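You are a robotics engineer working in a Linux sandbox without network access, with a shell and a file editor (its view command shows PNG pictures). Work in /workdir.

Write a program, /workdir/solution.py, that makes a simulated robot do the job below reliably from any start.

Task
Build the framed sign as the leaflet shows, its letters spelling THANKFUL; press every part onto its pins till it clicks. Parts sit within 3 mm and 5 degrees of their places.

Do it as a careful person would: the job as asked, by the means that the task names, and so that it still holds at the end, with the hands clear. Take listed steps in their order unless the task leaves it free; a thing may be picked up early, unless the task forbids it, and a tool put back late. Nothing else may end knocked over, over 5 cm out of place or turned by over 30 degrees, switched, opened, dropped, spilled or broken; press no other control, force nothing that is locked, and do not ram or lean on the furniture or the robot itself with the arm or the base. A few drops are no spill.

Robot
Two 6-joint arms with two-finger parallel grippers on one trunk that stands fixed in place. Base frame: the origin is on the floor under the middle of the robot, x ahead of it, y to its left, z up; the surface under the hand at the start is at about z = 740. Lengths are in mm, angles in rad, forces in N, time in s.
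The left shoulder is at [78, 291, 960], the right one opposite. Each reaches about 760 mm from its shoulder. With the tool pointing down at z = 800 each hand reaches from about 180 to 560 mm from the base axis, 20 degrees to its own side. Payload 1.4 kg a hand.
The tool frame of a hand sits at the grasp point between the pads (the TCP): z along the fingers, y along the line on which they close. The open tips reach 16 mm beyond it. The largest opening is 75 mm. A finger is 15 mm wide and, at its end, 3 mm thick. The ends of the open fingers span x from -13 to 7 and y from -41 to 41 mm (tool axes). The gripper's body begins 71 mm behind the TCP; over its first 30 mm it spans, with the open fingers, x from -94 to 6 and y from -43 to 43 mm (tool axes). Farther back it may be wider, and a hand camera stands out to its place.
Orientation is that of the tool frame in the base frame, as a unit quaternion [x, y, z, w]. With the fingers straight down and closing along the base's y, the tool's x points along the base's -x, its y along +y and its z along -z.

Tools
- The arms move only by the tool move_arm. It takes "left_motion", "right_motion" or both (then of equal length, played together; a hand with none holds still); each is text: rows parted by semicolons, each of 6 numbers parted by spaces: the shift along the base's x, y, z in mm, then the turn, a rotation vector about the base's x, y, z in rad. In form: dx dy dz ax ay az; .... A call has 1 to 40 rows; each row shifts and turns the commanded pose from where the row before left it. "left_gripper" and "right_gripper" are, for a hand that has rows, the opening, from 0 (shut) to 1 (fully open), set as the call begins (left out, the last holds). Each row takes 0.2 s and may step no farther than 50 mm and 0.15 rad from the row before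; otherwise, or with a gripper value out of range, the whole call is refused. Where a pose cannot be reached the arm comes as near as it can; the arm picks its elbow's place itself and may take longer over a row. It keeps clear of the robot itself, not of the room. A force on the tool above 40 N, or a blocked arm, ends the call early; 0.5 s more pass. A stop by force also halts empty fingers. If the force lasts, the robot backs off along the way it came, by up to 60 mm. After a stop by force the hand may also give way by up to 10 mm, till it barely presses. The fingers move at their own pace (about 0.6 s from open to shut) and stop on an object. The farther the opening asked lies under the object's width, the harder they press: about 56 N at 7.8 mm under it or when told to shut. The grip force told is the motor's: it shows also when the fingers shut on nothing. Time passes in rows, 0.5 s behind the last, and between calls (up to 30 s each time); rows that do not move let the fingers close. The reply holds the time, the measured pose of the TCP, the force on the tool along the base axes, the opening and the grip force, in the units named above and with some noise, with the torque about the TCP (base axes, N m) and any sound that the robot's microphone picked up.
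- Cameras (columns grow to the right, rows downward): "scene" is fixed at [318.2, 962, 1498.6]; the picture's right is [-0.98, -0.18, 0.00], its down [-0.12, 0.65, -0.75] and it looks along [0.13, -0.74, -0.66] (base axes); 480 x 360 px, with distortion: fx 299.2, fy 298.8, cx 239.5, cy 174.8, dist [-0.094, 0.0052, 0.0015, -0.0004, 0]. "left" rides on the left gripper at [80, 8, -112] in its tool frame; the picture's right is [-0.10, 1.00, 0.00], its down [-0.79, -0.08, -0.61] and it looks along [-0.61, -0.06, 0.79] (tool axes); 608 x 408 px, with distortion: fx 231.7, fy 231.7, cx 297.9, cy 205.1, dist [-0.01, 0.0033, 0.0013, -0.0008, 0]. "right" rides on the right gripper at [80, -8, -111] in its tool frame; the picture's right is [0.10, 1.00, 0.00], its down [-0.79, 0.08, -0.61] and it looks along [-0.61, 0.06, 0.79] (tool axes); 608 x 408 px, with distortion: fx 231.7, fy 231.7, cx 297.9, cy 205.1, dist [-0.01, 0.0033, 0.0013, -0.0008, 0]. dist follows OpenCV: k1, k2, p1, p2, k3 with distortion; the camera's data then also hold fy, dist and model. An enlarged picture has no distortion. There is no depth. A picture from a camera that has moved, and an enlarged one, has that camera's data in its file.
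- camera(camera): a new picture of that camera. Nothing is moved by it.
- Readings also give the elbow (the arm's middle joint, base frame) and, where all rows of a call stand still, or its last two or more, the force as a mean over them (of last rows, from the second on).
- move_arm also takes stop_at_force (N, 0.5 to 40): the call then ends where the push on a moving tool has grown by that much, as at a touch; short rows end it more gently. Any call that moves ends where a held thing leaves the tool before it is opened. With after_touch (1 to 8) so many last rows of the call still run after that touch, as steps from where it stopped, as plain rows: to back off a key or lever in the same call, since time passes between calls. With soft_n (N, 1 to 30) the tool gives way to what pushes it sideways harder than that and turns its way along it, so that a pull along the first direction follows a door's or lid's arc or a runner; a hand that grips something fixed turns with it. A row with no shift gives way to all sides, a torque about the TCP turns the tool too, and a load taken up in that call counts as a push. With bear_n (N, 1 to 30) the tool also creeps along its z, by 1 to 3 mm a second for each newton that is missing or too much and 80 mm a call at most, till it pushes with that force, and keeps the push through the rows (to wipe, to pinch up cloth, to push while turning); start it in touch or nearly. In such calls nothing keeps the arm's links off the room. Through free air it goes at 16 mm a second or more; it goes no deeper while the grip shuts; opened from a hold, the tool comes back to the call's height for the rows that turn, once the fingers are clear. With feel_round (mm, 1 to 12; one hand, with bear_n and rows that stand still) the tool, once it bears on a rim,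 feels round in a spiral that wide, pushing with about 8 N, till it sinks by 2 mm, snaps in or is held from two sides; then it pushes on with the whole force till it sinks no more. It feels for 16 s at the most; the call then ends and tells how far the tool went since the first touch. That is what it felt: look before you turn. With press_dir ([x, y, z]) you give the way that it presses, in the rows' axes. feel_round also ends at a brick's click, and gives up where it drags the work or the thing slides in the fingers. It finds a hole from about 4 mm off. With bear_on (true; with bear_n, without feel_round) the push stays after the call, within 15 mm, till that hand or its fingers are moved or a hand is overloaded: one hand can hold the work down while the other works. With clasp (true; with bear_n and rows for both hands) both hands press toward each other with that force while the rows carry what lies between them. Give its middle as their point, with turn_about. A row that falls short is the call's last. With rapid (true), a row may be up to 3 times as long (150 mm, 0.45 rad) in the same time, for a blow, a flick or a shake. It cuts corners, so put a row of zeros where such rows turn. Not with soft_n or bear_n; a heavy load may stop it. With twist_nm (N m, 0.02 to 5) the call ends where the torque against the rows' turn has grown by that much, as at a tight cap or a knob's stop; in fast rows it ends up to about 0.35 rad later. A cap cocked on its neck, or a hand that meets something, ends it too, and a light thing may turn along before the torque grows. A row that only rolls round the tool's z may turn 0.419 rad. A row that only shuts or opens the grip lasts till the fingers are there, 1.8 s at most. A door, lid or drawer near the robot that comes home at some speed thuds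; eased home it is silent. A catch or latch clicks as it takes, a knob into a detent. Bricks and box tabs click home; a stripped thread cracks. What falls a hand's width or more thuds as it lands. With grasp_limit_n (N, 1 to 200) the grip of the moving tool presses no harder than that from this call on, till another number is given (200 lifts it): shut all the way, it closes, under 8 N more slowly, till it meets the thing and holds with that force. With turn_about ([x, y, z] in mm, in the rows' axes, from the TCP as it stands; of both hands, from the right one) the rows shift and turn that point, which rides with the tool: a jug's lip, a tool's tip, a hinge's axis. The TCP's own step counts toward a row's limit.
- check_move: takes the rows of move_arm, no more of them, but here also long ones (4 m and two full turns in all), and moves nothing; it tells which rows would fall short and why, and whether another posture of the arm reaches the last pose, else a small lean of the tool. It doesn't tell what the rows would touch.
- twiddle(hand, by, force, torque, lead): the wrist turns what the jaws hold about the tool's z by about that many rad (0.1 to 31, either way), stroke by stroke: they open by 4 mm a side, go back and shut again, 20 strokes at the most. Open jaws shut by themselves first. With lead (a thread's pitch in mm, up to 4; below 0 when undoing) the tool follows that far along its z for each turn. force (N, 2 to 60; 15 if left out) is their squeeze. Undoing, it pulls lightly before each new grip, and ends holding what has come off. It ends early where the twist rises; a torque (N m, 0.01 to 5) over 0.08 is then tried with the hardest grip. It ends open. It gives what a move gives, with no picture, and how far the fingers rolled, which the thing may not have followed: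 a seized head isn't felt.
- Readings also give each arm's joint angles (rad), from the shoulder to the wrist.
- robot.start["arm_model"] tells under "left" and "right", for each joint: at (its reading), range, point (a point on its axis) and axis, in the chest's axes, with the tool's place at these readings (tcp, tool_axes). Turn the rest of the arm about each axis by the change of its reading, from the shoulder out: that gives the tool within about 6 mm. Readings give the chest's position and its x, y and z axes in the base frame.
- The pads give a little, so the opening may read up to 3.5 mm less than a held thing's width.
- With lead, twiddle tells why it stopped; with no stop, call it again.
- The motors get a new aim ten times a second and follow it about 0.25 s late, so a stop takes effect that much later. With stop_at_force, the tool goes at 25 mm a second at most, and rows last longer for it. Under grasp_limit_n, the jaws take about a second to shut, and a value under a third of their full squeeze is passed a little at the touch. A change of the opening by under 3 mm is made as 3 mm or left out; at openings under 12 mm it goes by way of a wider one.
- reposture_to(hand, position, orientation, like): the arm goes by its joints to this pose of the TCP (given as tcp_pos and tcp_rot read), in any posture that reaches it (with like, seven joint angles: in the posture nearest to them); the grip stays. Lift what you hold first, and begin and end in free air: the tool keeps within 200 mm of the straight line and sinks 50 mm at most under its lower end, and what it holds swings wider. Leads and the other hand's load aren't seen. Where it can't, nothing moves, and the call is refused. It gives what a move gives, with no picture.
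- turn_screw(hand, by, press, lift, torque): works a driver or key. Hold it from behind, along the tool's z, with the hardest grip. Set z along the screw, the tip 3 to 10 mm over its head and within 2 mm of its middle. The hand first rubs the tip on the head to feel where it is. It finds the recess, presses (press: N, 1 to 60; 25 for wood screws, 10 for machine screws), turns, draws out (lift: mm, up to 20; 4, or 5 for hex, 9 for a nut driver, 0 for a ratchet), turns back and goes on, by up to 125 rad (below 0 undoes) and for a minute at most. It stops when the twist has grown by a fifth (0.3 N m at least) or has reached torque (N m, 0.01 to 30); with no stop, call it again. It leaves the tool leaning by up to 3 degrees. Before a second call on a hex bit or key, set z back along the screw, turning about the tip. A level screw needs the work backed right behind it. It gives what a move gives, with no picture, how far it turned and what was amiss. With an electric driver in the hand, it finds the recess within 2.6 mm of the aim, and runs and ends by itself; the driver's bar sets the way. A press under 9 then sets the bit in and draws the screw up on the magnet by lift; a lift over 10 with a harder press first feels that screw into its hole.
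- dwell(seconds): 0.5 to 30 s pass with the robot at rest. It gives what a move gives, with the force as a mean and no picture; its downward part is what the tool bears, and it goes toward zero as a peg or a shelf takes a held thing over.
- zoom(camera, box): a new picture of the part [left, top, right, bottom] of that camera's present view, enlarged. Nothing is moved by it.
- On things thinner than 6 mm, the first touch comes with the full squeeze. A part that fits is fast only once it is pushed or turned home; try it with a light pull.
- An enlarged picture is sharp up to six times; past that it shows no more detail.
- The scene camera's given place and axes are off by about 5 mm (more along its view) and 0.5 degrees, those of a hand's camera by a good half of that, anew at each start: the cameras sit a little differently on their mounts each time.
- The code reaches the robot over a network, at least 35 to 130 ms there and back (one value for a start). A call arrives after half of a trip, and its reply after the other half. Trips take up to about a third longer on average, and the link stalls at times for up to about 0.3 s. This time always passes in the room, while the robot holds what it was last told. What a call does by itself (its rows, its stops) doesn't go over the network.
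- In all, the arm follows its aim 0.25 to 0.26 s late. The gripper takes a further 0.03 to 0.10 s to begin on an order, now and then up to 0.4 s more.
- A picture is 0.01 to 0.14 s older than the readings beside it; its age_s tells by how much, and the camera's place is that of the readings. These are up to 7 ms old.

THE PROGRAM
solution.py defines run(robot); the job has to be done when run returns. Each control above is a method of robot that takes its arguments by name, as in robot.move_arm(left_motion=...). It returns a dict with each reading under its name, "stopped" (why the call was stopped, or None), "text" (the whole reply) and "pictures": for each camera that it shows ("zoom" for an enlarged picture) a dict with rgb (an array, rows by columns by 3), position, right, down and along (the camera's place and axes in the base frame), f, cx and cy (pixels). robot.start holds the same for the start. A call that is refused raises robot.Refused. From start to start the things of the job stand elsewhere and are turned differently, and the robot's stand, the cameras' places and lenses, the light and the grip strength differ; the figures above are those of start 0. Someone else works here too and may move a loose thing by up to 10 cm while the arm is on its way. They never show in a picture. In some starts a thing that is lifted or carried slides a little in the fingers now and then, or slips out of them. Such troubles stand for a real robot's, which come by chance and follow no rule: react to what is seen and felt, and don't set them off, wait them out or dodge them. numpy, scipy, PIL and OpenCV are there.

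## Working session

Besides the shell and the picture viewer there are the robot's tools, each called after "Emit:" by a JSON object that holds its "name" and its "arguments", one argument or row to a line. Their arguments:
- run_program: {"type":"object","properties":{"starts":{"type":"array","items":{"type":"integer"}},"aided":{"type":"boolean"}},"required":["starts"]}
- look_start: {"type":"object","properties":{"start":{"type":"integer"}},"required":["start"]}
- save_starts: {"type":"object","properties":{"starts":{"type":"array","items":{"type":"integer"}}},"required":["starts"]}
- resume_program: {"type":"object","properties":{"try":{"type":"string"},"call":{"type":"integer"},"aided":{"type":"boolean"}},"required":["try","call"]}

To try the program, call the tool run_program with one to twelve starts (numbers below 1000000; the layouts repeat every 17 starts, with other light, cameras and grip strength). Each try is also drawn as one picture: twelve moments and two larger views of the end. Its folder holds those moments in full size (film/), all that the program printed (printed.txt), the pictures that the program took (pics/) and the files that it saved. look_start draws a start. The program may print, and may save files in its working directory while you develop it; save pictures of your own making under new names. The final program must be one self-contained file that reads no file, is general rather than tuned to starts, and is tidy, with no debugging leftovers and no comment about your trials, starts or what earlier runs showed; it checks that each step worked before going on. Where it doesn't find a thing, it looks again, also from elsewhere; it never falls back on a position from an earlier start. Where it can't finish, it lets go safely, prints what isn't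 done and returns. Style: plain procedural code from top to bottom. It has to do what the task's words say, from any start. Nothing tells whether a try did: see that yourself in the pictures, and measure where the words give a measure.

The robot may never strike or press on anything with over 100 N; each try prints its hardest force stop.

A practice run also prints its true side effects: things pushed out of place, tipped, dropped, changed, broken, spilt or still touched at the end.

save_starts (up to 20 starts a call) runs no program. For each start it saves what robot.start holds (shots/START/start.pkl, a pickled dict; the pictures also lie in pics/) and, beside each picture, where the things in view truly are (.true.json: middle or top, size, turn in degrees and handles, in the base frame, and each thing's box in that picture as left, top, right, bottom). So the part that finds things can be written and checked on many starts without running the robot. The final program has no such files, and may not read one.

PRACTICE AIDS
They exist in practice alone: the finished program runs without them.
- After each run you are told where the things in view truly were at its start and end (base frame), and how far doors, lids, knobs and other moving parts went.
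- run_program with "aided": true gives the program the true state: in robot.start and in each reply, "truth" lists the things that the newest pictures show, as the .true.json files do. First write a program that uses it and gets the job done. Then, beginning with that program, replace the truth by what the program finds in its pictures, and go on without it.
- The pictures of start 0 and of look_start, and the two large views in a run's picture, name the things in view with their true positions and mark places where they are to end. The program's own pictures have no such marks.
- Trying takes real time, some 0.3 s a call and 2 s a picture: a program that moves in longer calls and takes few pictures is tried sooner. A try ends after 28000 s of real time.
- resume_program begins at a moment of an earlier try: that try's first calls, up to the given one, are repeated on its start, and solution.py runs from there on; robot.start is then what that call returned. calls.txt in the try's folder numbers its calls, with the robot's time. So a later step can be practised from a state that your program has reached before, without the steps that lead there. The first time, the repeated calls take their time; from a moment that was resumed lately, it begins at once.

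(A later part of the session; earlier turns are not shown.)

```bash
cd /workdir; cat src/g_find.py
```

```text
# ---------------------------------------------------------------- finding the parts

SMALL = [kind for kind, shape in SHAPES.items() if shape['radius'] < 60]
LARGE = [kind for kind in SHAPES if kind not in SMALL]
WORK_LOW, WORK_HIGH = np.array([165, -850]), np.array([880, 730])


def items_of(part):
    """The part as a rigid group; the board with all that sits on it."""
    if part['kind'] != 'board':
        return [(part['kind'], EYE)]
    return [('board', EYE)] + [(other['kind'], other['seat']) for other in parts if other['seat'] is not None]


def loose_parts():
    return [part for part in parts if part['seat'] is None and part['T'] is not None]


def standing(*left_out):
    """Kind and pose of all that is known to stand on the table."""
    return [(kind, part['T'] @ T) for part in loose_parts() if not any(part is other for other in left_out)
            for kind, T in items_of(part)]


def layers(kind, T):
    """The part's outlines at several heights, to draw its silhouette from."""
    shape = SHAPES[kind]
    return [[place(T, np.c_[loop, np.full(len(loop), z)]) for loop in shape['loops']]
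            for z in np.linspace(0, shape['h'], int(shape['h'] / 3) + 2)]


def in_front(picture, loop):
    """The piece of the outline that lies in front of the camera."""
    depth = project(picture, loop)[1] - 25
    following = np.roll(depth, -1)
    crossing = loop + (np.roll(loop, -1, 0) - loop) * (depth / (depth - following + 1e-9))[:, None]
    return np.stack([loop, crossing], 1)[np.c_[depth > 0, (depth > 0) != (following > 0)]]


def silhouette(picture, items):
    mask = np.zeros(np.add(picture['mask'].shape, 8), np.uint8)
    for kind, T in items:
        for layer in layers(kind, T):
            loops = [project(picture, in_front(picture, loop))[0] + 4 for loop in layer]
            if len(loops[0]):
                cv2.fillPoly(mask, [np.round(uv * 8).astype(np.int32) for uv in loops if len(uv)], 1, shift=3)
    return mask[4:-4, 4:-4]


def close_ups(hand, kind, T, border=8):
    """Enlarged pictures of a part: one of a small part, one of each end of a large one."""
    box = SHAPES[kind]['box']
    if kind in SMALL:
        return [shoot(hand, place(T, box), border)]
    return [shoot(hand, place(T, np.c_[np.clip(s * box[:, 0], 45, None) * s, box[:, 1:]]), border) for s in (-1, 1)]


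def outline_matches(picture, evidence, kinds, middle, extent):
    """(quality, kind, pose) of the best fits of the kinds' silhouettes to the evidence: 1 thing, -1 table."""
    radius = max(SHAPES[kind]['radius'] for kind in kinds)
    step = 1.25 if radius < 60 else 3.0
    half = int((max(extent, radius) + radius * .3 + 25) / step)
    grid = np.stack(np.meshgrid(*[np.arange(-half, half + 1) * step] * 2), -1) + middle
    uv, depth = project(picture, np.dstack([grid, np.full(grid.shape[:2], TABLE)]))
    top_view = cv2.remap(evidence, uv.astype(np.float32), None, cv2.INTER_LINEAR) * (depth > 20)
    matches = []
    for kind in kinds:
        turns = np.radians(np.arange(0, 360, 10) if kind in SMALL else np.arange(0, 180, 2.5))
        best = []
        for yaw in turns:
            outlines = [[(on_plane(picture, project(picture, X)[0], flat(*middle))) / step for X in layer]
                        for layer in layers(kind, flat(*middle, yaw))]
            points = np.vstack([layer[0] for layer in outlines])
            corner = np.floor(points.min(0)) - 3
            size = (points.max(0) - corner + 4).astype(int)
            if size.max() > 2 * half:
                continue
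            inside = np.zeros(size[::-1], np.uint8)
            for layer in outlines:
                cv2.fillPoly(inside, [np.round((X - corner) * 8).astype(np.int32) for X in layer], 1, shift=3)
            ring = cv2.dilate(inside, np.ones((5, 5))) - inside
            response = cv2.matchTemplate(top_view, np.float32(inside / inside.sum() - ring / ring.sum()), cv2.TM_CCORR)
            _, quality, _, at = cv2.minMaxLoc(response)
            best.append((quality / 2, kind, flat(*(middle + (at - corner - half) * step), yaw)))
        best.sort(key=lambda match: -match[0])
        distinct = []
        for match in best:
            if len(distinct) < 2 and all(abs(wrap(yaw_of(match[2]) - yaw_of(d[2]))) > .5 for d in distinct):
                distinct.append(match)
        matches += distinct
    return sorted(matches, key=lambda match: -match[0])


def best_fit(guesses, pictures, spread, others):
    """The (kind, pose) guess that fits the pictures best, with its lead over the best different one."""
    fits = []
    for kind, T in guesses:
        items = items_of(parts[0]) if kind == 'board' else [(kind, EYE)]
        found = fit(solid(items, others), T, spread, pictures)
        fits.append(dict(found, kind=kind, merit=found['score'] + (.3 if kind in SMALL else 1) * found['marks']))
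    best = max(fits, key=lambda f: f['merit'])
    rivals = [f['merit'] for f in fits if f['kind'] != best['kind']
              or best['kind'] not in REVERSIBLE and abs(wrap(yaw_of(f['T']) - yaw_of(best['T']))) > .5]
    return dict(best, lead=best['merit'] - max(rivals, default=0))


def evidence_in(picture):
    """1 where the picture shows something unknown, -1 where it shows the table, else 0."""
    known = cv2.dilate(silhouette(picture, standing()), np.ones((3, 3))) > 0
    thing = np.clip((-.19 - blueness(picture)) / .1, -1, 1)
    return np.where(picture['mask'] | known & (thing > 0), 0, thing).astype(np.float32)


def wholly_seen(picture, kind, T):
    return in_view(picture, place(T, SHAPES[kind]['box']), 1).sum() > 5


def identify(picture, blob):
    """Which part the blob (its pixels) is, as a fit; None if no part fits it well."""
    hand = picture['hand']
    xy = on_plane(picture, blob, flat(0, 0, 0, TABLE + 5))
    middle, extent = (xy.min(0) + xy.max(0)) / 2, (xy.max(0) - xy.min(0)).max() / 2
    if extent < 72:
        pictures = [shoot(hand, np.c_[xy, np.full(len(xy), TABLE + 5)], 10)]
        matches = outline_matches(pictures[0], evidence_in(pictures[0]), SMALL, middle, extent)
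        guesses = [match[1:] for match in matches[:7] if match[0] > max(.4, matches[0][0] - .2)]
    else:
        evidence, light = evidence_in(picture), picture['pixels'][..., 1]
        dark = np.minimum(evidence, np.where(light < .95 * np.median(light[evidence < 0]), 1, -np.abs(evidence)))
        kinds = ['top plank', 'long rail', 'short rail'] + ['board'] * (parts[0]['T'] is None)
        matches = outline_matches(picture, evidence, kinds, middle, extent)
        matches += outline_matches(picture, np.float32(dark), ['word plank'], middle, extent)
        matches = [match for match in matches if match[0] > .45 and wholly_seen(picture, *match[1:])]
        if not matches:
            return None
        quality, kind, T = max(matches, key=lambda match: match[0] + .2 * (match[1] == 'word plank'))
        pictures = close_ups(hand, kind, T)
        alike = ['top plank', 'bottom plank'] if kind == 'top plank' else [kind]
        guesses = [(k, T @ flat(0, 0, a, 0)) for k in alike for a in ((0,) if k in REVERSIBLE else (0, np.pi))]
        guesses += [match[1:] for match in matches if match[0] > quality - .15 and match[1] in REVERSIBLE
                    and match[2] is not T]
    if guesses:
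        spread = [2, 2, 1.5, .006, .006, .07] if extent < 72 else [4, 4, 2, .006, .006, .025]
        found = best_fit(guesses, pictures, spread, standing())
        if found['score'] > .5:
            model = solid(items_of(parts[0]) if found['kind'] == 'board' else [(found['kind'], EYE)], standing())
            found.update(fit(model, found['T'], [2, 2, 5, .012, .012, .01], pictures))
        if wholly_seen(picture, found['kind'], found['T']) and found['score'] > .62 and found['marks'] > .35 \
                and found['lead'] > .1:
            return dict(found, picture=pictures[0])


def record(found):
    """Enter a part that was identified; one that was known elsewhere has been moved."""
    same = [part for part in parts if part['kind'] == found['kind'] and part['seat'] is None]
    if not same:
        return
    part = min(same, key=lambda p: 30 if p['T'] is None else norm(p['T'][:2, 3] - found['T'][:2, 3]))
    forget(part)
    part['T'] = levelled(found['T'])
    note_sighting(part, found, found['picture'])
    mark_table(place(part['T'], SHAPES[part['kind']]['cloud'])[:, :2])


def forget(part):
    if part['T'] is not None:
        part['last'] = part['T'][:3, 3]
    part['T'] = None
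    sightings[:] = [s for s in sightings if s['part'] is not part]


def mark_table(xy):
    cell = np.clip((xy - MAP_LOW) // MAP_STEP, 0, np.array(table_seen.shape[::-1]) - 1).astype(int)
    table_seen[cell[:, 1], cell[:, 0]] = 1


def take_stock(hand):
    """One wide picture: forget parts that have gone, identify new ones, and map where the table lies open.

    Gives the picture and the blobs left unexplained: x, y, area, and whether they join the surroundings."""
    picture = shoot(hand)
    eye, thing = picture['T'][:3, 3], blueness(picture) < -.19
    rows, columns = thing.shape
    uv = np.stack(np.meshgrid(np.arange(columns), np.arange(rows)), -1)
    xy = on_plane(picture, uv.reshape(-1, 2), flat(0, 0)).reshape(uv.shape)
    on_table = (xy > WORK_LOW).all(2) & (xy < WORK_HIGH).all(2)
    near = on_table & (norm(xy - eye[:2]) < 1.9 * (eye[2] - TABLE))
    pixel = np.hypot(norm(xy - eye[:2]), eye[2] - TABLE) / picture['f']
    empty = cv2.distanceTransform(np.uint8(~thing), cv2.DIST_L2, 3) * pixel > 4
    for part in loose_parts():
        core = (silhouette(picture, [(part['kind'], part['T'])]) > 0) & near & ~picture['mask']
        if (pixel[core] ** 2).sum() > 300 and empty[core].mean() > (.15 if part['kind'] in SMALL else .06):
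            forget(part)
    regions = cv2.connectedComponents(np.uint8(thing & ~picture['mask']))[1]
    surroundings = np.isin(regions, regions[thing & ~on_table & ~picture['mask']])
    tried, unknown = np.zeros_like(near), []
    while missing():
        known = cv2.dilate(silhouette(picture, standing()), np.ones((5, 5))) > 0
        fresh = cv2.morphologyEx(np.uint8(thing & near & ~picture['mask'] & ~known), cv2.MORPH_OPEN, np.ones((2, 2)))
        count, labels = cv2.connectedComponents(fresh)
        blobs = [((pixel[blob] ** 2).sum(), blob) for blob in (labels == i for i in range(1, count)) if not tried[blob].all()]
        blobs = [(area, blob) for area, blob in blobs if area > 300]
        if not blobs:
            break
        area, blob = min(blobs, key=lambda b: b[0])
        cut = (cv2.dilate(np.uint8(blob), np.ones((5, 5))) > 0) & (picture['mask'] | ~near)
        cut_off = cut.any() or blob[[0, 1, -1]].any() or blob[:, [0, 1, -1]].any()
        found = None if cut_off and area < 2500 else identify(picture, uv[blob])
        lacking = len(missing())
        if found is not None:
            record(found)
        if len(missing()) == lacking:
            tried |= blob
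            unknown.append(np.r_[xy[blob].mean(0), area, surroundings[blob].mean() > .5])
    mark_table(xy[near & ~thing & ~picture['mask']])
    return picture, unknown


def convincing(found):
    return found['score'] > .66 and found['good'] > 30 and (found['marks'] > .35 or found['marked'] < 12)


def measure(hand, part, spread=3.0):
    """Fit the part near where it is thought to lie, in close-ups from where the hand is."""
    pictures = close_ups(hand, part['kind'], part['T'], 5 + 2 * spread)
    found = fit(solid(items_of(part), standing(part)), part['T'],
                [spread, spread, spread / 2, .002 * spread, .002 * spread, spread / SHAPES[part['kind']]['radius']], pictures)
    return found if convincing(found) else None


def board_outline(picture):
    """The bare board's pose from its warm-coloured outline, with the camera's pose still rough."""
    blue = blueness(picture)
    warm = cv2.morphologyEx(np.uint8((blue < -.65) & ~picture['mask']), cv2.MORPH_OPEN, np.ones((5, 5)))
    beside_table = cv2.dilate(np.uint8((blue > -.19) & ~picture['mask']), np.ones((7, 7)))
    half, best = SHAPES['board']['high'], None
    for contour in cv2.findContours(warm, cv2.RETR_EXTERNAL, cv2.CHAIN_APPROX_NONE)[0]:
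        uv = contour[:, 0]
        rim = uv[beside_table[uv[:, 1], uv[:, 0]] > 0].astype(float)
        middle, size, angle = cv2.minAreaRect(np.float32(on_plane(picture, uv, flat(0, 0, 0, TABLE + 7))))
        if len(rim) < 100 or min(size) < 120 or max(size) > 600 or not (150 < middle[0] < 750 and abs(middle[1]) < 500):
            continue
        guess = flat(*middle, np.radians(angle + 90 * (size[1] > size[0])), TABLE + 7)

        def distances(d):
            outside = (np.abs(on_plane(picture, rim, moved(guess, d, guess[:3, 3]))) - half).max(1)
            return np.r_[outside * np.sqrt(100 / len(rim)), d / (100, 100, 20, .07, .07, 1)]

        result = least_squares(distances, np.zeros(6), loss='soft_l1', x_scale=(1, 1, 1, .005, .005, .005))
        cover = (np.abs(distances(result.x)[:-6]) < 3 * np.sqrt(100 / len(rim))).mean()
        if cover > .7 and (best is None or cover * len(rim) > best[0]):
            best = cover * len(rim), moved(guess, result.x, guess[:3, 3]) @ flat(0, 0, 0, -7)


def calibrate_on_board(hand):
    """Learn the arm's errors from how its camera sees the board out of several postures."""
    board, used, views = parts[0], [], 0
    target = np.array([450, 0, TABLE]) if board['T'] is None else board['T'][:3, 3]
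    for attempt in range(9):
        choices = viewpoints(hand, target, 370 if views < 3 else 260)
        view = another_view(choices, used)
        bring(hand, choices[0] if view is None else view, gap=0)
        picture = shoot(hand)
        rough = board_outline(picture)
        if rough is None:
            continue
        pictures = [picture] + close_ups(hand, 'board', rough)
        found = best_fit([('board', rough), ('board', rough @ flat(0, 0, np.pi, 0))], pictures,
                         [4, 4, 4, .015, .015, .015], ())
        target = np.r_[rough[:2, 3], TABLE]
        if found['score'] > .5 and found['lead'] > .08:
            if board['T'] is not None and views and norm(board['T'][:2, 3] - found['T'][:2, 3]) > 25:
                forget(board)
            if board['T'] is None:
                board['T'] = levelled(found['T'])
            note_sighting(board, found, picture)
            calibrate_arms()
            views += 1
            if views == 4:
                break
    return views > 1


SURVEY = [(260, .55, 985, 0), (450, .5, 940, .2), (450, -.05, 940, .2), (430, -.6, 940, .2), (260, -.5, 985, 0)]
SECOND_SURVEY = [(350, .9, 950, .1), (230, 0, 970, -.2), (370, .2, 960, 0), (370, -.3, 960, 0), (350, -.9, 950, .1)]


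def missing():
    return [part for part in parts if part['T'] is None and part['seat'] is None]


def survey(hand, views, calibrating=False):
    unknown = []
    for view in views:
        bring(hand, around_base(hand, *view), gap=0)
        known = loose_parts()
        picture, blobs = take_stock(hand)
        unknown += blobs
        if calibrating:
            for part in known:
                if part['T'] is not None and part['kind'] in LARGE \
                        and in_view(picture, place(part['T'], SHAPES[part['kind']]['box'])).all():
                    found = fit(solid(items_of(part), standing(part)), part['T'], [2, 2, 2, .006, .006, .008], [picture])
                    if found['score'] > .6:
                        note_sighting(part, found, picture)
            calibrate_arms()
        elif not missing():
            break
    return unknown


def look_at(target, used, distance=260):
    """Take stock round the target from a viewpoint not used yet."""
    hands = sorted(HANDS, key=lambda hand: hand != nearer_hand(target))
    for hand in hands:
        view = another_view(viewpoints(hand, np.r_[target[:2], TABLE], distance), used)
        if view is not None:
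            bring(hand, view, gap=0)
            return take_stock(hand)[1]
    return []


def promise(blob, unknown):
    """How likely an unexplained blob is to be one of the missing parts."""
    fitting = any((part['kind'] in SMALL) == (blob[2] < 2500) for part in missing())
    return min(sum(norm(other[:2] - blob[:2]) < 40 for other in unknown), 2) + 2 * fitting - 4 * blob[3]


def find_missing(unknown=()):
    """Look for the parts whose place is unknown: where they last were, at unexplained blobs, then everywhere."""
    unknown = list(unknown)
    for part in missing():
        used = []
        for distance in (280, 330, 230):
            if part['T'] is None and part['last'] is not None:
                unknown += look_at(part['last'], used, distance + SHAPES[part['kind']]['radius'] / 3)
    used = []
    for views in ((), SECOND_SURVEY, SURVEY):
        for hand in HANDS:
            if missing():
                unknown += survey(hand, views)
        visited = []
        for blob in sorted(unknown, key=lambda blob: -promise(blob, unknown)):
            explained = clash(standing(), np.r_[blob[:2], TABLE][None], 10)
            if missing() and not explained and len(visited) < 6 and all(norm(blob[:2] - xy) > 60 for xy in visited):
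                visited.append(blob[:2])
                look_at(blob, used, 240 if blob[2] < 2500 else 330)
        unknown = []
    return not missing()


def get_ready(the_robot):
    """Set up the state, calibrate cameras and arms, and find all parts."""
    global robot
    robot = the_robot
    parts[:] = [dict(kind=kind, T=None, seat=None, last=None, clicked=False, failures=0) for kind in KIT]
    sightings.clear()
    heard.clear()
    table_seen[:] = 0
    arms.update({hand: dict(error=np.zeros(len(ERROR_SPREAD)), parked=False, shots=0) for hand in HANDS})
    take_readings(robot.start)
    for hand, arm in arms.items():
        data = robot.start['pictures'][hand]
        arm['command'] = arm['read']
        arm['mount'] = arm['told mount'] = inv(arm['read']) @ camera_pose(data)
        arm['lens'] = dict(f=data['f'], c=np.array([data['cx'], data['cy']]))
        arm['size'] = np.array(data['rgb'].shape[1::-1], float)
    unknown = []
    for hand in HANDS:
        for bearing in (.3, -.2, .7, -.6):
            bring(hand, around_base(hand, 260, bearing, 960), gap=FULL_GAP)
            set_gap(hand, FULL_GAP)
            if calibrate_mount(hand):
                break
        if not calibrate_on_board(hand):
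            return False
        unknown += survey(hand, SURVEY, True)
    return find_missing(unknown)
```

```bash
cd /workdir; cat src/h_hand.py src/i_plan.py
```

```text
# ---------------------------------------------------------------- grasps and clearance

def finger_cloud():
    points = []
    for z in (16, 13, 10, 7, 3, -2, -7, -12, -20, -30, -40, -50, -62):
        back, outer, rear = (np.interp(-z, (-16, 11.2, 62), values) for values in ((-4.8, -28.5, -72), (3, 7.6, 28), (3, 5, 12)))
        for s in np.linspace(0, 1, 4 if z > -10 else 6):
            points += [(6.5 + s * (back - 6.5), y, z) for y in (0, outer + s * (rear - outer))]
    return np.array(points)


FINGER_CLOUD = finger_cloud()
BODY_CLOUD = np.array([(x, y, z) for x in np.linspace(-94, 6, 8) for y in np.linspace(-43, 43, 7) for z in (-70, -84)]
                      + [(30 * np.cos(a) - 44, 30 * np.sin(a), z) for a in np.arange(12) * np.pi / 6 for z in (-105, -130, -160)]
                      + [(86 + x, y, z - 120) for x, z in ((18, 0), (0, 18), (-18, 0), (0, -18)) for y in (-22, 0, 22)])
GRIPPER = np.vstack([FINGER_CLOUD, FINGER_CLOUD * (1, -1, 1), BODY_CLOUD])
JAW = np.repeat([(0, .5, 0), (0, -.5, 0), (0, 0, 0)], [len(FINGER_CLOUD), len(FINGER_CLOUD), len(BODY_CLOUD)], 0)


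def gripper_points(T, gap):
    """Points on the gripper at the poses T; those of its body are lowered by a safe distance."""
    X = place(T, GRIPPER + np.multiply.outer(gap, JAW))
    X[..., 2] -= np.clip(-GRIPPER[:, 2] / 12, 0, 5)
    return X


def clash(items, X, grow):
    """Which of the point sets X come within grow mm, sideways, of the (kind, pose) items."""
    hit = np.zeros(X.shape[:-1], bool)
    for kind, T in items:
        shape = SHAPES[kind]
        corners = place(T, shape['box'])
        near = (X < corners.max(0) + (grow, grow, 0)).all(-1) & (X[..., :2] > corners.min(0)[:2] - grow).all(-1)
        P = place(inv(T), X[near])
        inside = (depth_in(shape, P[:, :2]) > -grow) & (P[:, 2] < shape['h'])
        for x, y, radius, height in shape['pins']:
            inside |= (norm(P[:, :2] - (x, y)) < radius + grow + .5) & (P[:, 2] < shape['h'] + height)
        hit[near] |= inside
    return hit.any(-1)


def in_the_way(X, grow, *left_out):
    """For each of the point sets X, which of the parts it meets."""
    return np.stack([clash(standing(*(other for other in parts if other is not part), *left_out), X, grow)
                     for part in parts], -1)


def over_table(X):
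    """Which of the points lie over table that was seen, and so not beyond its edge or at the leaflet."""
    closed = cv2.morphologyEx(np.uint8(table_seen), cv2.MORPH_CLOSE, np.ones((7, 7)))
    cell = np.clip((X[..., :2] - MAP_LOW) // MAP_STEP, 0, np.array(closed.shape[::-1]) - 1).astype(int)
    return closed[cell[..., 1], cell[..., 0]] > 0


def room_cost(X):
    """Infinite for gripper points in the table or the robot's stand, high for those that may meet the leaflet."""
    x, y, z = np.moveaxis(X, -1, 0)
    barred = (z < TABLE) | (np.abs(y) < 448) & ((x < 135) | (x < 172) & (z < 865))
    return np.where(barred.any(-1), np.inf, 30.0 * ((x > 620) & ~over_table(X)).any(-1))


def reach_cost(hand, T):
    """Grows as the poses T, or those a little above them, come near the arm's limits."""
    room = np.minimum(margin(hand, T), margin(hand, raised(T, 45)) + 4)
    return np.where(room > 1.5, 12 / np.maximum(room, 1.5) + 8 * (room < 6), np.inf)


# Where the pads close on the small parts: x, y, the turn from closing along y, and the width there.
QUARTER = np.pi / 2
GRIP_SPOTS = {'T': [(0, 0, 0, 44), (0, 17.5, QUARTER, 33)],
              'H': [(12, 0, 0, 44), (-10, 0, 0, 44), (0, 0, QUARTER, 33)],
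              'A': [(6.8, 0, 0, 44), (-6.8, 0, 0, 44)],
              'N': [(12, 0, 0, 44), (-10, 0, 0, 44), (0, 0, QUARTER, 33)],
              'K': [(-10, 0, 0, 44), (11, 0, 0, 44), (.2, -17, QUARTER, 32.4)],
              'F': [(-10, 0, 0, 44), (0, 17.5, QUARTER, 33)],
              'U': [(7, 0, 0, 44), (-7, 0, 0, 44), (0, 3, QUARTER, 33)],
              'L': [(-10, 0, 0, 44), (0, -17.5, QUARTER, 33)],
              'left sprig': [(-21, 1.8, 0, 34.2), (3, -1.8, 0, 37.7)],
              'right sprig': [(21, 1.8, 0, 34.2), (-3, -1.8, 0, 37.7)],
              'heart': [(0, 8, QUARTER, 42.2)]}
TIP_HEIGHTS = {'word plank': [5, 11.6], 'long rail': [13], 'short rail': [13, 19.4], 'board': [12.5]}


def grip_spots(kind):
    shape = SHAPES[kind]
    if kind == 'board':
        dowels = shape['pins'][:, :2]
        return [(*(a + b) / 2, np.arctan2(*(b - a)[::-1]) - QUARTER, norm(b - a) + 6)
                for i, a in enumerate(dowels) for b in dowels[:i] if norm(b - a) < 56]
    return GRIP_SPOTS.get(kind) or [(x, 0, 0, 2 * shape['high'][1]) for x in (-130, -90, -60, -30, 0, 30, 60, 90, 130)
                                    if abs(x) < shape['high'][0] - 12]


def make_grasps(kind):
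    """Ways to hold the part: tool poses in its frame, widths, and costs for carrying it and for seating it."""
    shape, rows = SHAPES[kind], []
    marks = np.array([(x, y, shape['h']) for x, y, *_ in (*shape['holes'], *shape['pins'])])
    for x, y, angle, width in grip_spots(kind):
        for yaw in (angle, angle + np.pi):
            for tilt in (-.2, 0, .2, .4, .6, .8):
                for tip in TIP_HEIGHTS.get(kind, [3]):
                    G = downward(np.zeros(3), yaw, tilt)
                    G[:2, 3], G[2, 3] = (x, y) - place(G, (5 * max(tilt, 0) - 1, 0, 12))[:2], \
                        tip - place(G, FINGER_EDGE)[:, 2].min()
                    ahead = place(inv(G), marks)[:, 0]
                    carry = 3 * (tilt - .1) ** 2 + 4 / (shape['top'] - tip)
                    carry += 0 if kind == 'board' else (x / 70) ** 2 * (1 + (kind == 'word plank'))
                    seats = abs(x) < 65 and tilt < .5 and ((ahead > -92) & (ahead < 74)).any() and (angle == 0 or kind == 'heart')
                    rows.append((G, width, carry, carry + 3 * (tilt - .15) ** 2 if seats else np.inf))
    return dict(zip(('G', 'width', 'carry', 'seating'), map(np.array, zip(*rows))))


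GRASPS = {kind: make_grasps(kind) for kind in SHAPES}
OPEN_BY = 14.0


def grip_costs(hand, part, T, grasps=None):
    """Cost of each grasp of the part as it lies at T, and for each which parts are in its way."""
    grasps = grasps or GRASPS[part['kind']]
    W = T @ grasps['G']
    cost, blocked = reach_cost(hand, W), np.zeros((len(W), len(parts)), bool)
    ok = np.isfinite(cost)
    X = gripper_points(W[ok], grasps['width'][ok] + OPEN_BY)
    cost[ok] += room_cost(X)
    blocked[ok] = in_the_way(X, 3, part)
    return cost, blocked


def seat_costs(hand, kind, seat, board):
    """The seat's variants for a board at the given pose, each with the cost of seating the part by each grasp."""
    grasps, ways = GRASPS[kind], []
    last = next(i for i, step in enumerate(STEPS) if any(T is seat for _, T in step))
    neighbours = [('board', board)] + [(k, board @ T) for step in STEPS[:last + 1] for k, T in step if T is not seat]
    for variant in (seat, seat @ flat(0, 0, np.pi, 0))[:1 + (kind in REVERSIBLE)]:
        W = board @ variant @ grasps['G']
        cost = grasps['seating'] + 2 * reach_cost(hand, W)
        ok = np.isfinite(cost)
        X = gripper_points(W[ok], grasps['width'][ok] + 3)
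        cost[ok] += room_cost(X) + np.where(clash(neighbours, X, .8), np.inf, 0) + clash(neighbours, X, 2.5)
        ways.append((variant, cost))
    return ways


# ---------------------------------------------------------------- planning
# Costs are in rough units of effort and risk; clearing one part out of the way counts about 6.

BOARD_HOME = (333.0, -35.0)
DIRECT_LIMIT = 9.0
chance = np.random.default_rng(1)


def board_home():
    """Where both arms reach all seats: across the front of the robot, turned the nearer way."""
    return flat(*BOARD_HOME, np.copysign(QUARTER, yaw_of(parts[0]['T'])))


def board_at_home():
    d = offset(parts[0]['T'], board_home())
    return norm(d[:2]) < 15 and abs(d[5]) < .08


def open_seats(kind):
    taken = [part['seat'][:3, 3] for part in parts if part['seat'] is not None]
    return [T for k, T in SEATS if k == kind and not any(np.allclose(T[:3, 3], p) for p in taken)]


def seating_by_hand(kind, seat):
    """For each hand, the cost of seating the part by each grasp once the board is at home."""
    board = parts[0]['T'] if board_at_home() else board_home()
    return {hand: np.min([cost for _, cost in seat_costs(hand, kind, seat, board)], 0) for hand in HANDS}


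def whim(part, shape):
    """Random costs that grow with each failure, so that the next try goes another way."""
    return chance.random(shape) * min(part['failures'], 4) * 1.2


def distance_to_shoulder(T):
    return min(norm(T[:2, 3] - base[:2]) for base in BASE.values())


def clearing_costs(fixed):
    """What it takes to get each part out of the way; the board and the fixed ones must stay."""
    return np.array([0 if part['T'] is None else 1e3 if part is parts[0] or any(part is other for other in fixed)
                     else 6 + max(distance_to_shoulder(part['T']) - 500, 0) / 12 for part in parts])


def plan_direct(part, seat):
    """The cheapest way to take the part from where it lies straight to the seat."""
    best = dict(cost=np.inf)
    for hand in HANDS:
        pick, blocked = grip_costs(hand, part, part['T'])
        for variant, seating in seat_costs(hand, part['kind'], seat, parts[0]['T']):
            cost = np.where(blocked.any(1), np.inf, pick + seating)
            grasp = (cost + whim(part, len(cost))).argmin()
            if cost[grasp] < best['cost']:
                best = dict(cost=cost[grasp], part=part, hand=hand, grasp=grasp, seat=variant)
    return best


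def plan_carry(part, keep_free):
    """How to carry the part to a free spot, if possible one from which it can go straight to its seat."""
    kind, options = part['kind'], []
    shape, grasps, seating = SHAPES[kind], GRASPS[kind], seating_by_hand(kind, open_seats(kind)[0])
    spots = flat(*chance.uniform((200, -680, -np.pi), (580, 680, np.pi), (2500 if kind in SMALL else 6000, 3)).T)
    spots = spots[over_table(place(spots, shape['box'][:4] * 1.15)).all(1) & (place(spots, shape['box'])[..., 0].min(1) > 180)]
    spots = spots[~in_the_way(place(spots, shape['cloud']), 11, part).any(1)]
    room = np.stack([place(spots, shape['cloud'][::2] + (x, y, 0)) for x, y in ((18, 0), (-18, 0), (0, 18), (0, -18))], 1)
    spot_cost = in_the_way(room, 11, part).sum((1, 2)) * .7 + norm(spots[:, :2, 3] - part['T'][:2, 3]) / 250 \
        + np.array([max(distance_to_shoulder(T) - 360, 0) / 50 for T in spots])
    onward = np.full(len(spots), 12.0)
    for hand, cost in seating.items():
        useful = np.argsort(cost)[:16]
        onward = np.minimum(onward, (reach_cost(hand, spots[:, None] @ grasps['G'][useful]) + cost[useful]).min(1))
    for hand in HANDS:
        pick, blocked = grip_costs(hand, part, part['T'])
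        pick = np.where(blocked.any(1), np.inf, pick + grasps['carry'] + whim(part, len(pick)))
        useful = np.argsort(pick)[:16]
        cost = reach_cost(hand, spots[:, None] @ grasps['G'][useful]) + pick[useful]
        options += [(c.min() + spot_cost[i] + onward[i], hand, useful[c.argmin()], i) for i, c in enumerate(cost)
                    if np.isfinite(c.min())]
    best = dict(cost=np.inf)
    for cost, hand, grasp, i in sorted(options):
        if cost > best['cost']:
            break
        if clash([(kind, spots[i])], keep_free, 11):
            continue
        X = gripper_points(spots[i] @ grasps['G'][grasp], grasps['width'][grasp] + OPEN_BY)
        cost += room_cost(X) + 1e3 * in_the_way(X, 5, part).any()
        if cost < min(best['cost'], 100):
            cost += min(access_at(part, spots[i], seating, np.full(len(parts), 20))[0], 12) - onward[i]
        if cost < min(best['cost'], 100):
            best = dict(cost=cost, hand=hand, grasp=grasp, spot=spots[i])
    return best


def access_at(part, T, seating, clearing):
    """Cost of picking the part up if it lay at T, the parts in the way of that, and the room that the gripper needs."""
    grasps, best = GRASPS[part['kind']], (np.inf, np.zeros(len(parts), bool), np.empty((0, 3)))
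    for hand in HANDS:
        if norm(T[:2, 3] - BASE[hand][:2]) < 700 + SHAPES[part['kind']]['radius']:
            cost, blocked = grip_costs(hand, part, T)
            cost = cost + blocked @ clearing + np.minimum(seating[hand], grasps['carry'] + 4)
            i = cost.argmin()
            if cost[i] < best[0]:
                best = cost[i], blocked[i], gripper_points(T @ grasps['G'][i], grasps['width'][i] + OPEN_BY)
    return best


def fingertip_at(point, yaw, tilt, roll):
    """Tool poses that bring the lowest edge of the shut fingers' tips to the points."""
    T = downward(np.zeros(3), yaw, tilt, roll)
    corners = place(T, [(.8, y, TIP) for y in (-3, 3)])
    lowest = np.where(corners[..., :1, 2:] < corners[..., 1:, 2:], corners[..., :1, :], corners[..., 1:, :])[..., 0, :]
    return pose(T[..., :3, :3], point - lowest)


def hooks(part, pull):
    """Tool poses with the shut fingers behind an edge or a pin of the part, to draw it along, and their costs."""
    shape, small = SHAPES[part['kind']], part['kind'] in SMALL
    u = pull[:2] @ part['T'][:2, :2]
    rim = along(shape['loops'][0], 4 if small else 8)
    ahead = np.roll(rim, -1, 0) - np.roll(rim, 1, 0)
    rim = rim[(ahead[:, 0] * u[1] - ahead[:, 1] * u[0]) / norm(ahead) > (.65 if small else .88)]
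    holds = [(x, y, 0, shape['h']) for x, y in rim]
    holds += [(x - radius * u[0], y - radius * u[1], shape['h'], shape['h'] + height) for x, y, radius, height in shape['pins']]
    holds = np.array(holds).reshape(-1, 4)
    aside = np.abs((holds[:, :2] - shape['centre']) @ (-u[1], u[0])) / (7 if small else 11)
    i, tilt, roll, shallow = (g.ravel() for g in np.meshgrid(
        np.flatnonzero(aside < 2.5), [.05, .3, .55, .75, .9, 1.0, 1.06], [-QUARTER, QUARTER], [0, 1]))
    slope = np.tan(tilt + .17)
    depth = np.minimum(holds[i, 3] - holds[i, 2] - 2, np.where(shallow, 4, np.maximum(14 / slope, 6.5)))
    beyond = depth * slope + np.where(shallow, 1.5, 4)
    points = place(part['T'], np.c_[holds[i, :2] - np.outer(beyond, u), holds[i, 3] - depth])
    return fingertip_at(points, np.arctan2(-pull[1], -pull[0]), tilt, roll), 2 * tilt ** 2 + aside[i] ** 2 + 4 * shallow


def plan_access(part, seating, fixed):
    """How to get at the part: a stroke that rakes it into reach, if any, and the parts to clear away for that."""
    shape, clearing = SHAPES[part['kind']], clearing_costs(fixed)
    cost, blocked, room = access_at(part, part['T'], seating, clearing)
    best = dict(cost=cost, blocked=blocked, room=room, way=None)
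    lengths = np.arange(1, 20) * 15.0
    for angle in chance.uniform(0, 1) + np.radians(np.arange(0, 360, 12)):
        pull = np.array([np.cos(angle), np.sin(angle), 0])
        poses, base_cost = hooks(part, pull)
        for hand in HANDS:
            cost = 2 + base_cost + reach_cost(hand, poses) + whim(part, len(poses))
            W, cost = poses[cost < best['cost']], cost[cost < best['cost']]
            X = gripper_points(W, np.zeros(len(W)))
            in_landing = in_the_way(X, 3, part)
            cost += room_cost(X + (0, 0, 2)) + 1e3 * clash([(part['kind'], part['T'])], X, .5)
            if not (cost + in_landing @ clearing < best['cost']).any():
                continue
            i = (cost + in_landing @ clearing).argmin()
            shifts = pose(np.eye(3), np.outer(lengths, pull))
            bodies = place(shifts @ part['T'], shape['cloud'])
            swept = np.concatenate([bodies, place(shifts, X[i])], 1)
            met = np.logical_or.accumulate(in_the_way(swept, 6, part)) | in_landing[i]
            possible = np.logical_and.accumulate((margin(hand, shifts @ W[i]) > 2) & (bodies[..., 0].min(1) > 180)
                                                 & (room_cost(place(shifts, X[i] + (0, 0, 2))) < 40)
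                                                 & (over_table(bodies).mean(1) > .9))
            for k in np.flatnonzero(possible)[1:]:
                so_far = cost[i] + lengths[k] / 70 + met[k] @ clearing
                if so_far < best['cost']:
                    rest, blocked, room = access_at(part, shifts[k] @ part['T'], seating, clearing * ~met[k])
                    if so_far + rest < best['cost']:
                        best = dict(cost=so_far + rest, blocked=met[k] | blocked, room=np.vstack([*swept[:k + 1], X[i], room]),
                                    way=(lengths[k] + 8) * pull, hand=hand, hook=inv(part['T']) @ W[i])
    return best


def board_grasps():
    """Grasps to slide the board by: pairs of its dowels, and the large parts that are fast on it."""
    sets = [GRASPS['board']] + [dict(GRASPS[part['kind']], G=part['seat'] @ GRASPS[part['kind']]['G'])
                                for part in parts if part['clicked'] and part['kind'] in LARGE]
    grasps = {key: np.concatenate([one[key] for one in sets]) for key in sets[0]}
    free = ~clash(items_of(parts[0]), gripper_points(grasps['G'], grasps['width'] + OPEN_BY), 1.5)
    return {key: column[free] for key, column in grasps.items()}


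def plan_slide():
    """The board's way home, the parts that lie in it, and the grasp that takes it farthest along it."""
    board, home = parts[0], board_home()
    start, grasps = levelled(board['T']), board_grasps()
    count = int(norm(offset(start, home) * (1, 1, 1, 0, 0, 200)) / 15) + 2
    path = np.array([blend(start, home, s) for s in np.linspace(0, 1, count)])
    swept = place(path[1:], SHAPES['board']['cloud'])
    blocked = in_the_way(swept, 9, board).any(0)
    best = dict(cost=np.inf, blocked=blocked, room=np.vstack(swept))
    for hand in HANDS:
        costs = reach_cost(hand, path[:, None] @ grasps['G'])
        for i in np.flatnonzero(costs[:2].max(0) < 8):
            X = gripper_points(path @ grasps['G'][i], grasps['width'][i] + OPEN_BY)
            cost = costs[:, i] + room_cost(X) + 10 * (in_the_way(X, 3, board) & ~blocked).any(1)
            steps = np.logical_and.accumulate(cost < 8).sum()
            total = 8 * (count - steps) / count + 2 * (steps < count) + cost[:steps].max(initial=0) + grasps['carry'][i] \
                + whim(board, ())
            if steps > 1 and total < best['cost']:
                best.update(cost=total, hand=hand, G=grasps['G'][i], width=grasps['width'][i], path=path[:steps])
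    return best
```

```bash
cd /workdir; cat src/j_act.py src/k_run.py
```

```text
# ---------------------------------------------------------------- handling

STIFFNESS = np.array([250, 300, 250, 13, 13, 8])
# How far above its seat a part first meets its pins or its neighbours.
ENTRY = {'top plank': 8.5, 'bottom plank': 8.5, 'word plank': 10.0, 'long rail': 11.5, 'short rail': 11.5}


def nudge(hand, d, step=10.0, **options):
    """Shift and turn the command by d."""
    command = arms[hand]['command']
    return send(hand, in_rows([command, moved(command, np.r_[d, 0, 0, 0][:6], command[:3, 3])], step), **options)


def approach(hand, T, step=10.0, **options):
    """Move the command by what the tool lacks to the true pose T, which makes up for the arm's lag."""
    return nudge(hand, offset(arms[hand]['read'], read_pose(hand, T)), step, **options)


def line_up(hand, T, tolerance, span=20.0):
    """Come down to T slowly, again and again, each time trimmed by the last miss; span weighs the turn."""
    trim = np.zeros(6)
    for _ in range(5):
        goal = read_pose(hand, moved(T, trim, T[:3, 3]))
        above = raised(goal, 5)
        if send(hand, in_rows([arms[hand]['command'], above], 10) + in_rows([above, goal], 2.6))['stopped']:
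            break
        miss = offset(tool_pose(hand), T)
        if norm(miss[:2]) + span * abs(miss[5]) < tolerance and abs(miss[2]) < 1.5:
            break
        trim += .75 * np.clip(miss, -6, 6)


def relax(hand):
    send(hand, in_rows([arms[hand]['command'], arms[hand]['read']], 10))


def push(hand, force):
    """Lead the joints so far beyond where they are that the tool pushes straight down."""
    read = arms[hand]['read']
    q = joints(hand, read)[0]
    nominal, lever = chain(hand, q)
    goal = chain(hand, q - force * lever * .3 / STIFFNESS)[0] @ inv(nominal) @ read
    return send(hand, in_rows([arms[hand]['command'], goal], 3))


def clicks():
    return sum('snap' in sound for sound in heard)


def let_go(hand, gap):
    set_gap(hand, gap)
    nudge(hand, (0, 0, 38))


def holding(hand, width):
    return width - 6 < arms[hand]['gap'] < width + 4


def locate(hand, part, spread):
    """Measure the part from where the hand is; if it is not there, forget its place."""
    found = None if part['T'] is None else measure(hand, part, spread)
    if found is None:
        forget(part)
        return False
    part['T'] = found['T']
    return True


def grab(hand, part, G, width):
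    """Shut the fingers on the part in the grasp G; false if it was not where it should be or was missed."""
    planned = part['T']
    bring(hand, raised(planned @ G, 45), gap=width + OPEN_BY)
    take_stock(hand)
    if not locate(hand, part, 5):
        return False
    if norm(offset(planned, part['T']) * (1, 1, 0, 0, 0, 60)) > 9:
        cost, blocked = grip_costs(hand, part, part['T'], dict(G=G[None], width=np.array([width])))
        if cost[0] > DIRECT_LIMIT or blocked.any():
            return False
    approach(hand, raised(part['T'] @ G, 21))
    if not locate(hand, part, 1.5):
        nudge(hand, (0, 0, 25))
        return False
    goal = part['T'] @ G
    approach(hand, raised(goal, 6), 8)
    for _ in range(3):
        approach(hand, goal, 4)
        miss = offset(tool_pose(hand), goal)
        if norm(miss[:2]) < 2 and -1.6 < miss[2] < .8:
            break
    if abs(miss[2]) < 3.5:
        set_gap(hand, 0)
    if holding(hand, width):
        return True
    let_go(hand, width + OPEN_BY)
    forget(part)
    return False


def pick_up(hand, part, grasp):
    """Lift the part. Gives the load: the part, its pose in the tool frame, its width, and where it came from."""
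    G, width = (GRASPS[part['kind']][key][grasp] for key in ('G', 'width'))
    if not grab(hand, part, G, width):
        return None
    load = dict(part=part, held=inv(G), width=width, origin=levelled(part['T']))
    forget(part)
    nudge(hand, (0, 0, 28))
    return load if still_held(hand, load) else None


def still_held(hand, load):
    """Whether the fingers still hold the load; if not, it is to be looked for below them."""
    if holding(hand, load['width']):
        return True
    load['part']['last'] = (tool_pose(hand) @ load['held'])[:3, 3]
    go_straight(hand, raised(tool_pose(hand), 25))
    return False


def carry_to(hand, load, T):
    """Bring the held part to the pose T."""
    bring(hand, T @ inv(load['held']), load=place(load['held'], SHAPES[load['part']['kind']]['cloud']))
    return still_held(hand, load)


def load_pictures(hand, load, target):
    """An enlarged picture of the held part with its target, and a wide one."""
    kind, tool = load['part']['kind'], tool_pose(hand)
    if kind in SMALL:
        points = np.vstack([place(target, SHAPES[kind]['box'] * 1.6), place(tool @ load['held'], SHAPES[kind]['box'])])
    else:
        points = place(tool, [(x, y, 20) for x in (-70, 85) for y in (-55, 55)])
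    return [shoot(hand, points), shoot(hand)]


def measure_load(hand, load, pictures):
    """Find how the part sits in the fingers, where it may have slid."""
    tool = tool_pose(hand)
    fits = []
    for shift, spin in ((1.5, .02), (4, .08), (10, .25)):
        fits.append(fit(solid([(load['part']['kind'], EYE)]), tool @ load['held'], [shift] * 3 + [spin] * 3, pictures, tool[:3, 3]))
        if fits[-1]['score'] > .85 and (fits[-1]['marks'] > .6 or fits[-1]['marked'] < 12):
            break
    found = max(fits, key=lambda f: f['score'] + .3 * f['marks'])
    if convincing(found):
        load['held'] = inv(tool) @ found['T']
    return convincing(found)


def measure_board(hand, load, seat, pictures, spreads):
    """Find the board in the pictures that show the held part over its seat."""
    board = parts[0]
    model = solid(items_of(board), standing(board) + [(load['part']['kind'], tool_pose(hand) @ load['held'])])
    for spread in spreads:
        found = fit(model, board['T'], [spread] * 3 + [.003 * spread] * 3, pictures, (board['T'] @ seat)[:3, 3])
        if convincing(found):
            board['T'] = found['T']
            return True
    return False


def put_down(hand, load, spot):
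    part = load['part']
    if not carry_to(hand, load, raised(spot, 35)):
        return False
    measure_load(hand, load, load_pictures(hand, load, spot))
    goal = spot @ inv(load['held'])
    approach(hand, raised(goal, 8))
    approach(hand, raised(goal, -2), 4)
    if not still_held(hand, load):
        return False
    part['T'] = levelled(tool_pose(hand) @ load['held'])
    relax(hand)
    let_go(hand, load['width'] + OPEN_BY)
    return True


def press_home(hand, height_of):
    """Push down harder and harder till the part clicks; give up early if it stands high on something."""
    before = clicks()
    for force in (4, 9, 13, 17, 21, 25):
        if push(hand, force)['stopped'] or clicks() > before or height_of() > 4.8:
            break
    return clicks() > before


def press_with_fingertips(hand, part):
    """Click a part home that lies on its pins."""
    shape, upright = SHAPES[part['kind']], tool_pose(hand)[:3, :3]
    holes = shape['holes'][:, :2]
    spots = [(38, 0), (-38, 0), (90, 0), (-90, 0)] if part['kind'] in LARGE else [holes.mean(0), *holes, holes.mean(0)]
    for x, y in spots:
        top = place(parts[0]['T'] @ part['seat'], (x, y, shape['h']))
        T = pose(upright, top - upright @ (4, 0, TIP))
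        if (part['kind'] in LARGE or depth_in(shape, np.array([x, y])) > 2) and margin(hand, raised(T, 25)) > 2:
            go_straight(hand, raised(T, 25), gap=0)
            set_gap(hand, 0)
            line_up(hand, raised(T, 5), 1.5)
            nudge(hand, (0, 0, -4), 3)
            clicked = press_home(hand, lambda: 0)
            go_straight(hand, raised(T, 30), 8)
            if clicked:
                return True
    return False


def insert(hand, load, seat):
    """Set the held part on its pins and press it home. False if it had to be put back or was lost."""
    board, part = parts[0], load['part']
    shape, entry = SHAPES[part['kind']], ENTRY.get(part['kind'], 7.5)
    outward = seat[:3, 3] * (1, 1, 0) / max(norm(seat[:2, 3]), 1) * part['kind'].endswith('rail')

    def over_seat(height, aside=np.zeros(3)):
        return board['T'] @ pose(np.eye(3), aside + (0, 0, height)) @ seat

    def height_now():
        T = inv(board['T'] @ seat) @ tool_pose(hand) @ load['held']
        return place(T, shape['box'][:4] * .7)[:, 2].max()

    def look(spreads):
        pictures = load_pictures(hand, load, over_seat(0))
        return measure_load(hand, load, pictures) and measure_board(hand, load, seat, pictures, spreads) \
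            and margin(hand, over_seat(entry) @ inv(load['held'])) > 0

    if not carry_to(hand, load, over_seat(50, 4 * outward)):
        return False
    seen = look((4, 9))
    for aside in np.array([(0, 0, 0), (0, 0, 0), (1.2, 0, 0), (-1.2, 0, 0), (0, .8, 0), (0, -.8, 0)]):
        if seen:
            approach(hand, over_seat(entry + 12, 3 * outward) @ inv(load['held']))
            seen = holding(hand, load['width']) and look((1, 3))
        if not seen:
            break
        line_up(hand, over_seat(entry + 2.5, aside + .3 * outward) @ inv(load['held']), .6, shape['radius'] * .5)
        nudge(hand, (0, 0, -entry - 2.5), 3)
        clicked = holding(hand, load['width']) and press_home(hand, height_now)
        if clicked or holding(hand, load['width']) and height_now() < 3.5:
            go_straight(hand, over_seat(0) @ inv(load['held']))
            before = clicks()
            let_go(hand, load['width'] + 6)
            part['seat'] = seat
            part['clicked'] = clicked or clicks() > before or press_with_fingertips(hand, part)
            return True
        go_straight(hand, over_seat(entry + 6) @ inv(load['held']), 6)
    if still_held(hand, load):
        nudge(hand, (0, 0, 25))
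        put_down(hand, load, load['origin'])
        if not seen:
            forget(board)
    return False


def rake(hand, part, hook, way):
    """Draw the part along the table with the shut fingers behind it."""
    planned = part['T']
    bring(hand, raised(planned @ hook, 35), gap=0)
    take_stock(hand)
    if not locate(hand, part, 5) or norm(offset(planned, part['T']) * (1, 1, 0, 0, 0, 60)) > 14:
        return False
    start = pulled_in(hand, (part['T'] @ hook)[None])[0]
    way = way * min(1, (90 if part['kind'] in SMALL else 150) / norm(way))
    for height in (12, 4, 0):
        approach(hand, raised(start, height), 8)
    approach(hand, pose(np.eye(3), way * (1 + 8 / norm(way)) - (0, 0, 2)) @ start)
    gone = offset(start, tool_pose(hand))[:3] * (1, 1, 0)
    go_straight(hand, pose(np.eye(3), (0, 0, 12) - 5 * way / norm(way)) @ tool_pose(hand))
    nudge(hand, (0, 0, 35))
    before = levelled(part['T'])
    part['T'] = pose(np.eye(3), gone * (1 - 5 / max(norm(gone), 5))) @ before
    return not locate(hand, part, 9) or norm(part['T'][:2, 3] - before[:2, 3]) > 12


def slide_board(hand, G, width, path):
    board = parts[0]
    if not grab(hand, board, G, width):
        return False
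    poses = raised(path @ G, tool_pose(hand)[2, 3] - (path[0] @ G)[2, 3])
    send(hand, in_rows([arms[hand]['command'], *read_pose(hand, poses[1:])], 12))
    if holding(hand, width):
        approach(hand, poses[-1], 6)
    relax(hand)
    board['T'] = levelled(tool_pose(hand) @ inv(G))
    let_go(hand, width + OPEN_BY)
    locate(hand, board, 6)
    return True


# ---------------------------------------------------------------- the job

def first_in_the_way(plan, fixed):
    return parts[np.where(plan['blocked'], clearing_costs(fixed), np.inf).argmin()]


def make_way(part, keep_free, fixed):
    """One step toward a better place for the part: clear a neighbour away, rake it nearer, or carry it elsewhere."""
    seating = seating_by_hand(part['kind'], open_seats(part['kind'])[0])
    if fixed:
        seating = {hand: np.full(len(cost), np.inf) for hand, cost in seating.items()}
    plan, done = plan_access(part, seating, fixed), False
    if plan['cost'] < 500 and plan['blocked'].any():
        done = len(fixed) < 5 and make_way(first_in_the_way(plan, fixed), np.vstack([keep_free, plan['room']]), fixed + [part])
    elif plan['cost'] < 500 and plan['way'] is not None:
        done = rake(plan['hand'], part, plan['hook'], plan['way'])
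    elif plan['cost'] < 500:
        plan = plan_carry(part, keep_free)
        load = pick_up(plan['hand'], part, plan['grasp']) if plan['cost'] < np.inf else None
        done = load is not None and put_down(plan['hand'], load, plan['spot'])
    part['failures'] += not done
    return done


def board_room():
    """Points over the board's home and a margin round it, where nothing is to be set down."""
    return place(board_home(), SHAPES['board']['cloud'] * (1.1, 1.2, 1))


def move_board():
    """One step toward having the board at home."""
    plan = plan_slide()
    if plan['blocked'].any():
        done = make_way(first_in_the_way(plan, []), np.vstack([board_room(), plan['room']]), [parts[0]])
    else:
        done = plan['cost'] < np.inf and slide_board(plan['hand'], plan['G'], plan['width'], plan['path'])
    parts[0]['failures'] += not done


def work_on(step):
    """Fit the parts of one of the leaflet's steps; false if that did not succeed."""
    for _ in range(25 + 12 * len(step)):
        seats = [(kind, seat) for kind, seat in step if any(seat is T for T in open_seats(kind))]
        if not seats:
            return True
        for part in loose_parts():
            if abs(part['T'][2, 3] - TABLE) < 6:
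                part['T'] = levelled(part['T'])
        find_missing()
        choices = [(part, seat) for kind, seat in seats for part in loose_parts() if part['kind'] == kind]
        if parts[0]['T'] is None or not choices:
            return False
        if not board_at_home() and parts[0]['failures'] < 8:
            move_board()
            continue
        plan = min((plan_direct(*choice) for choice in choices), key=lambda p: p['cost'])
        if plan['cost'] < DIRECT_LIMIT:
            load = pick_up(plan['hand'], plan['part'], plan['grasp'])
            plan['part']['failures'] += load is None or not insert(plan['hand'], load, plan['seat'])
        else:
            part = min(choices, key=lambda c: distance_to_shoulder(c[0]['T']) + 40 * c[0]['failures'])[0]
            make_way(part, board_room(), [])
    return False


def build(the_robot):
    if get_ready(the_robot):
        for step in STEPS:
            if not work_on(step):
                break
    for hand in HANDS:
        park(hand)
    undone = [part['kind'] for part in parts[1:] if not part['clicked']]
    print('Not done: ' + ', '.join(undone) if undone else 'The sign is built.')
```

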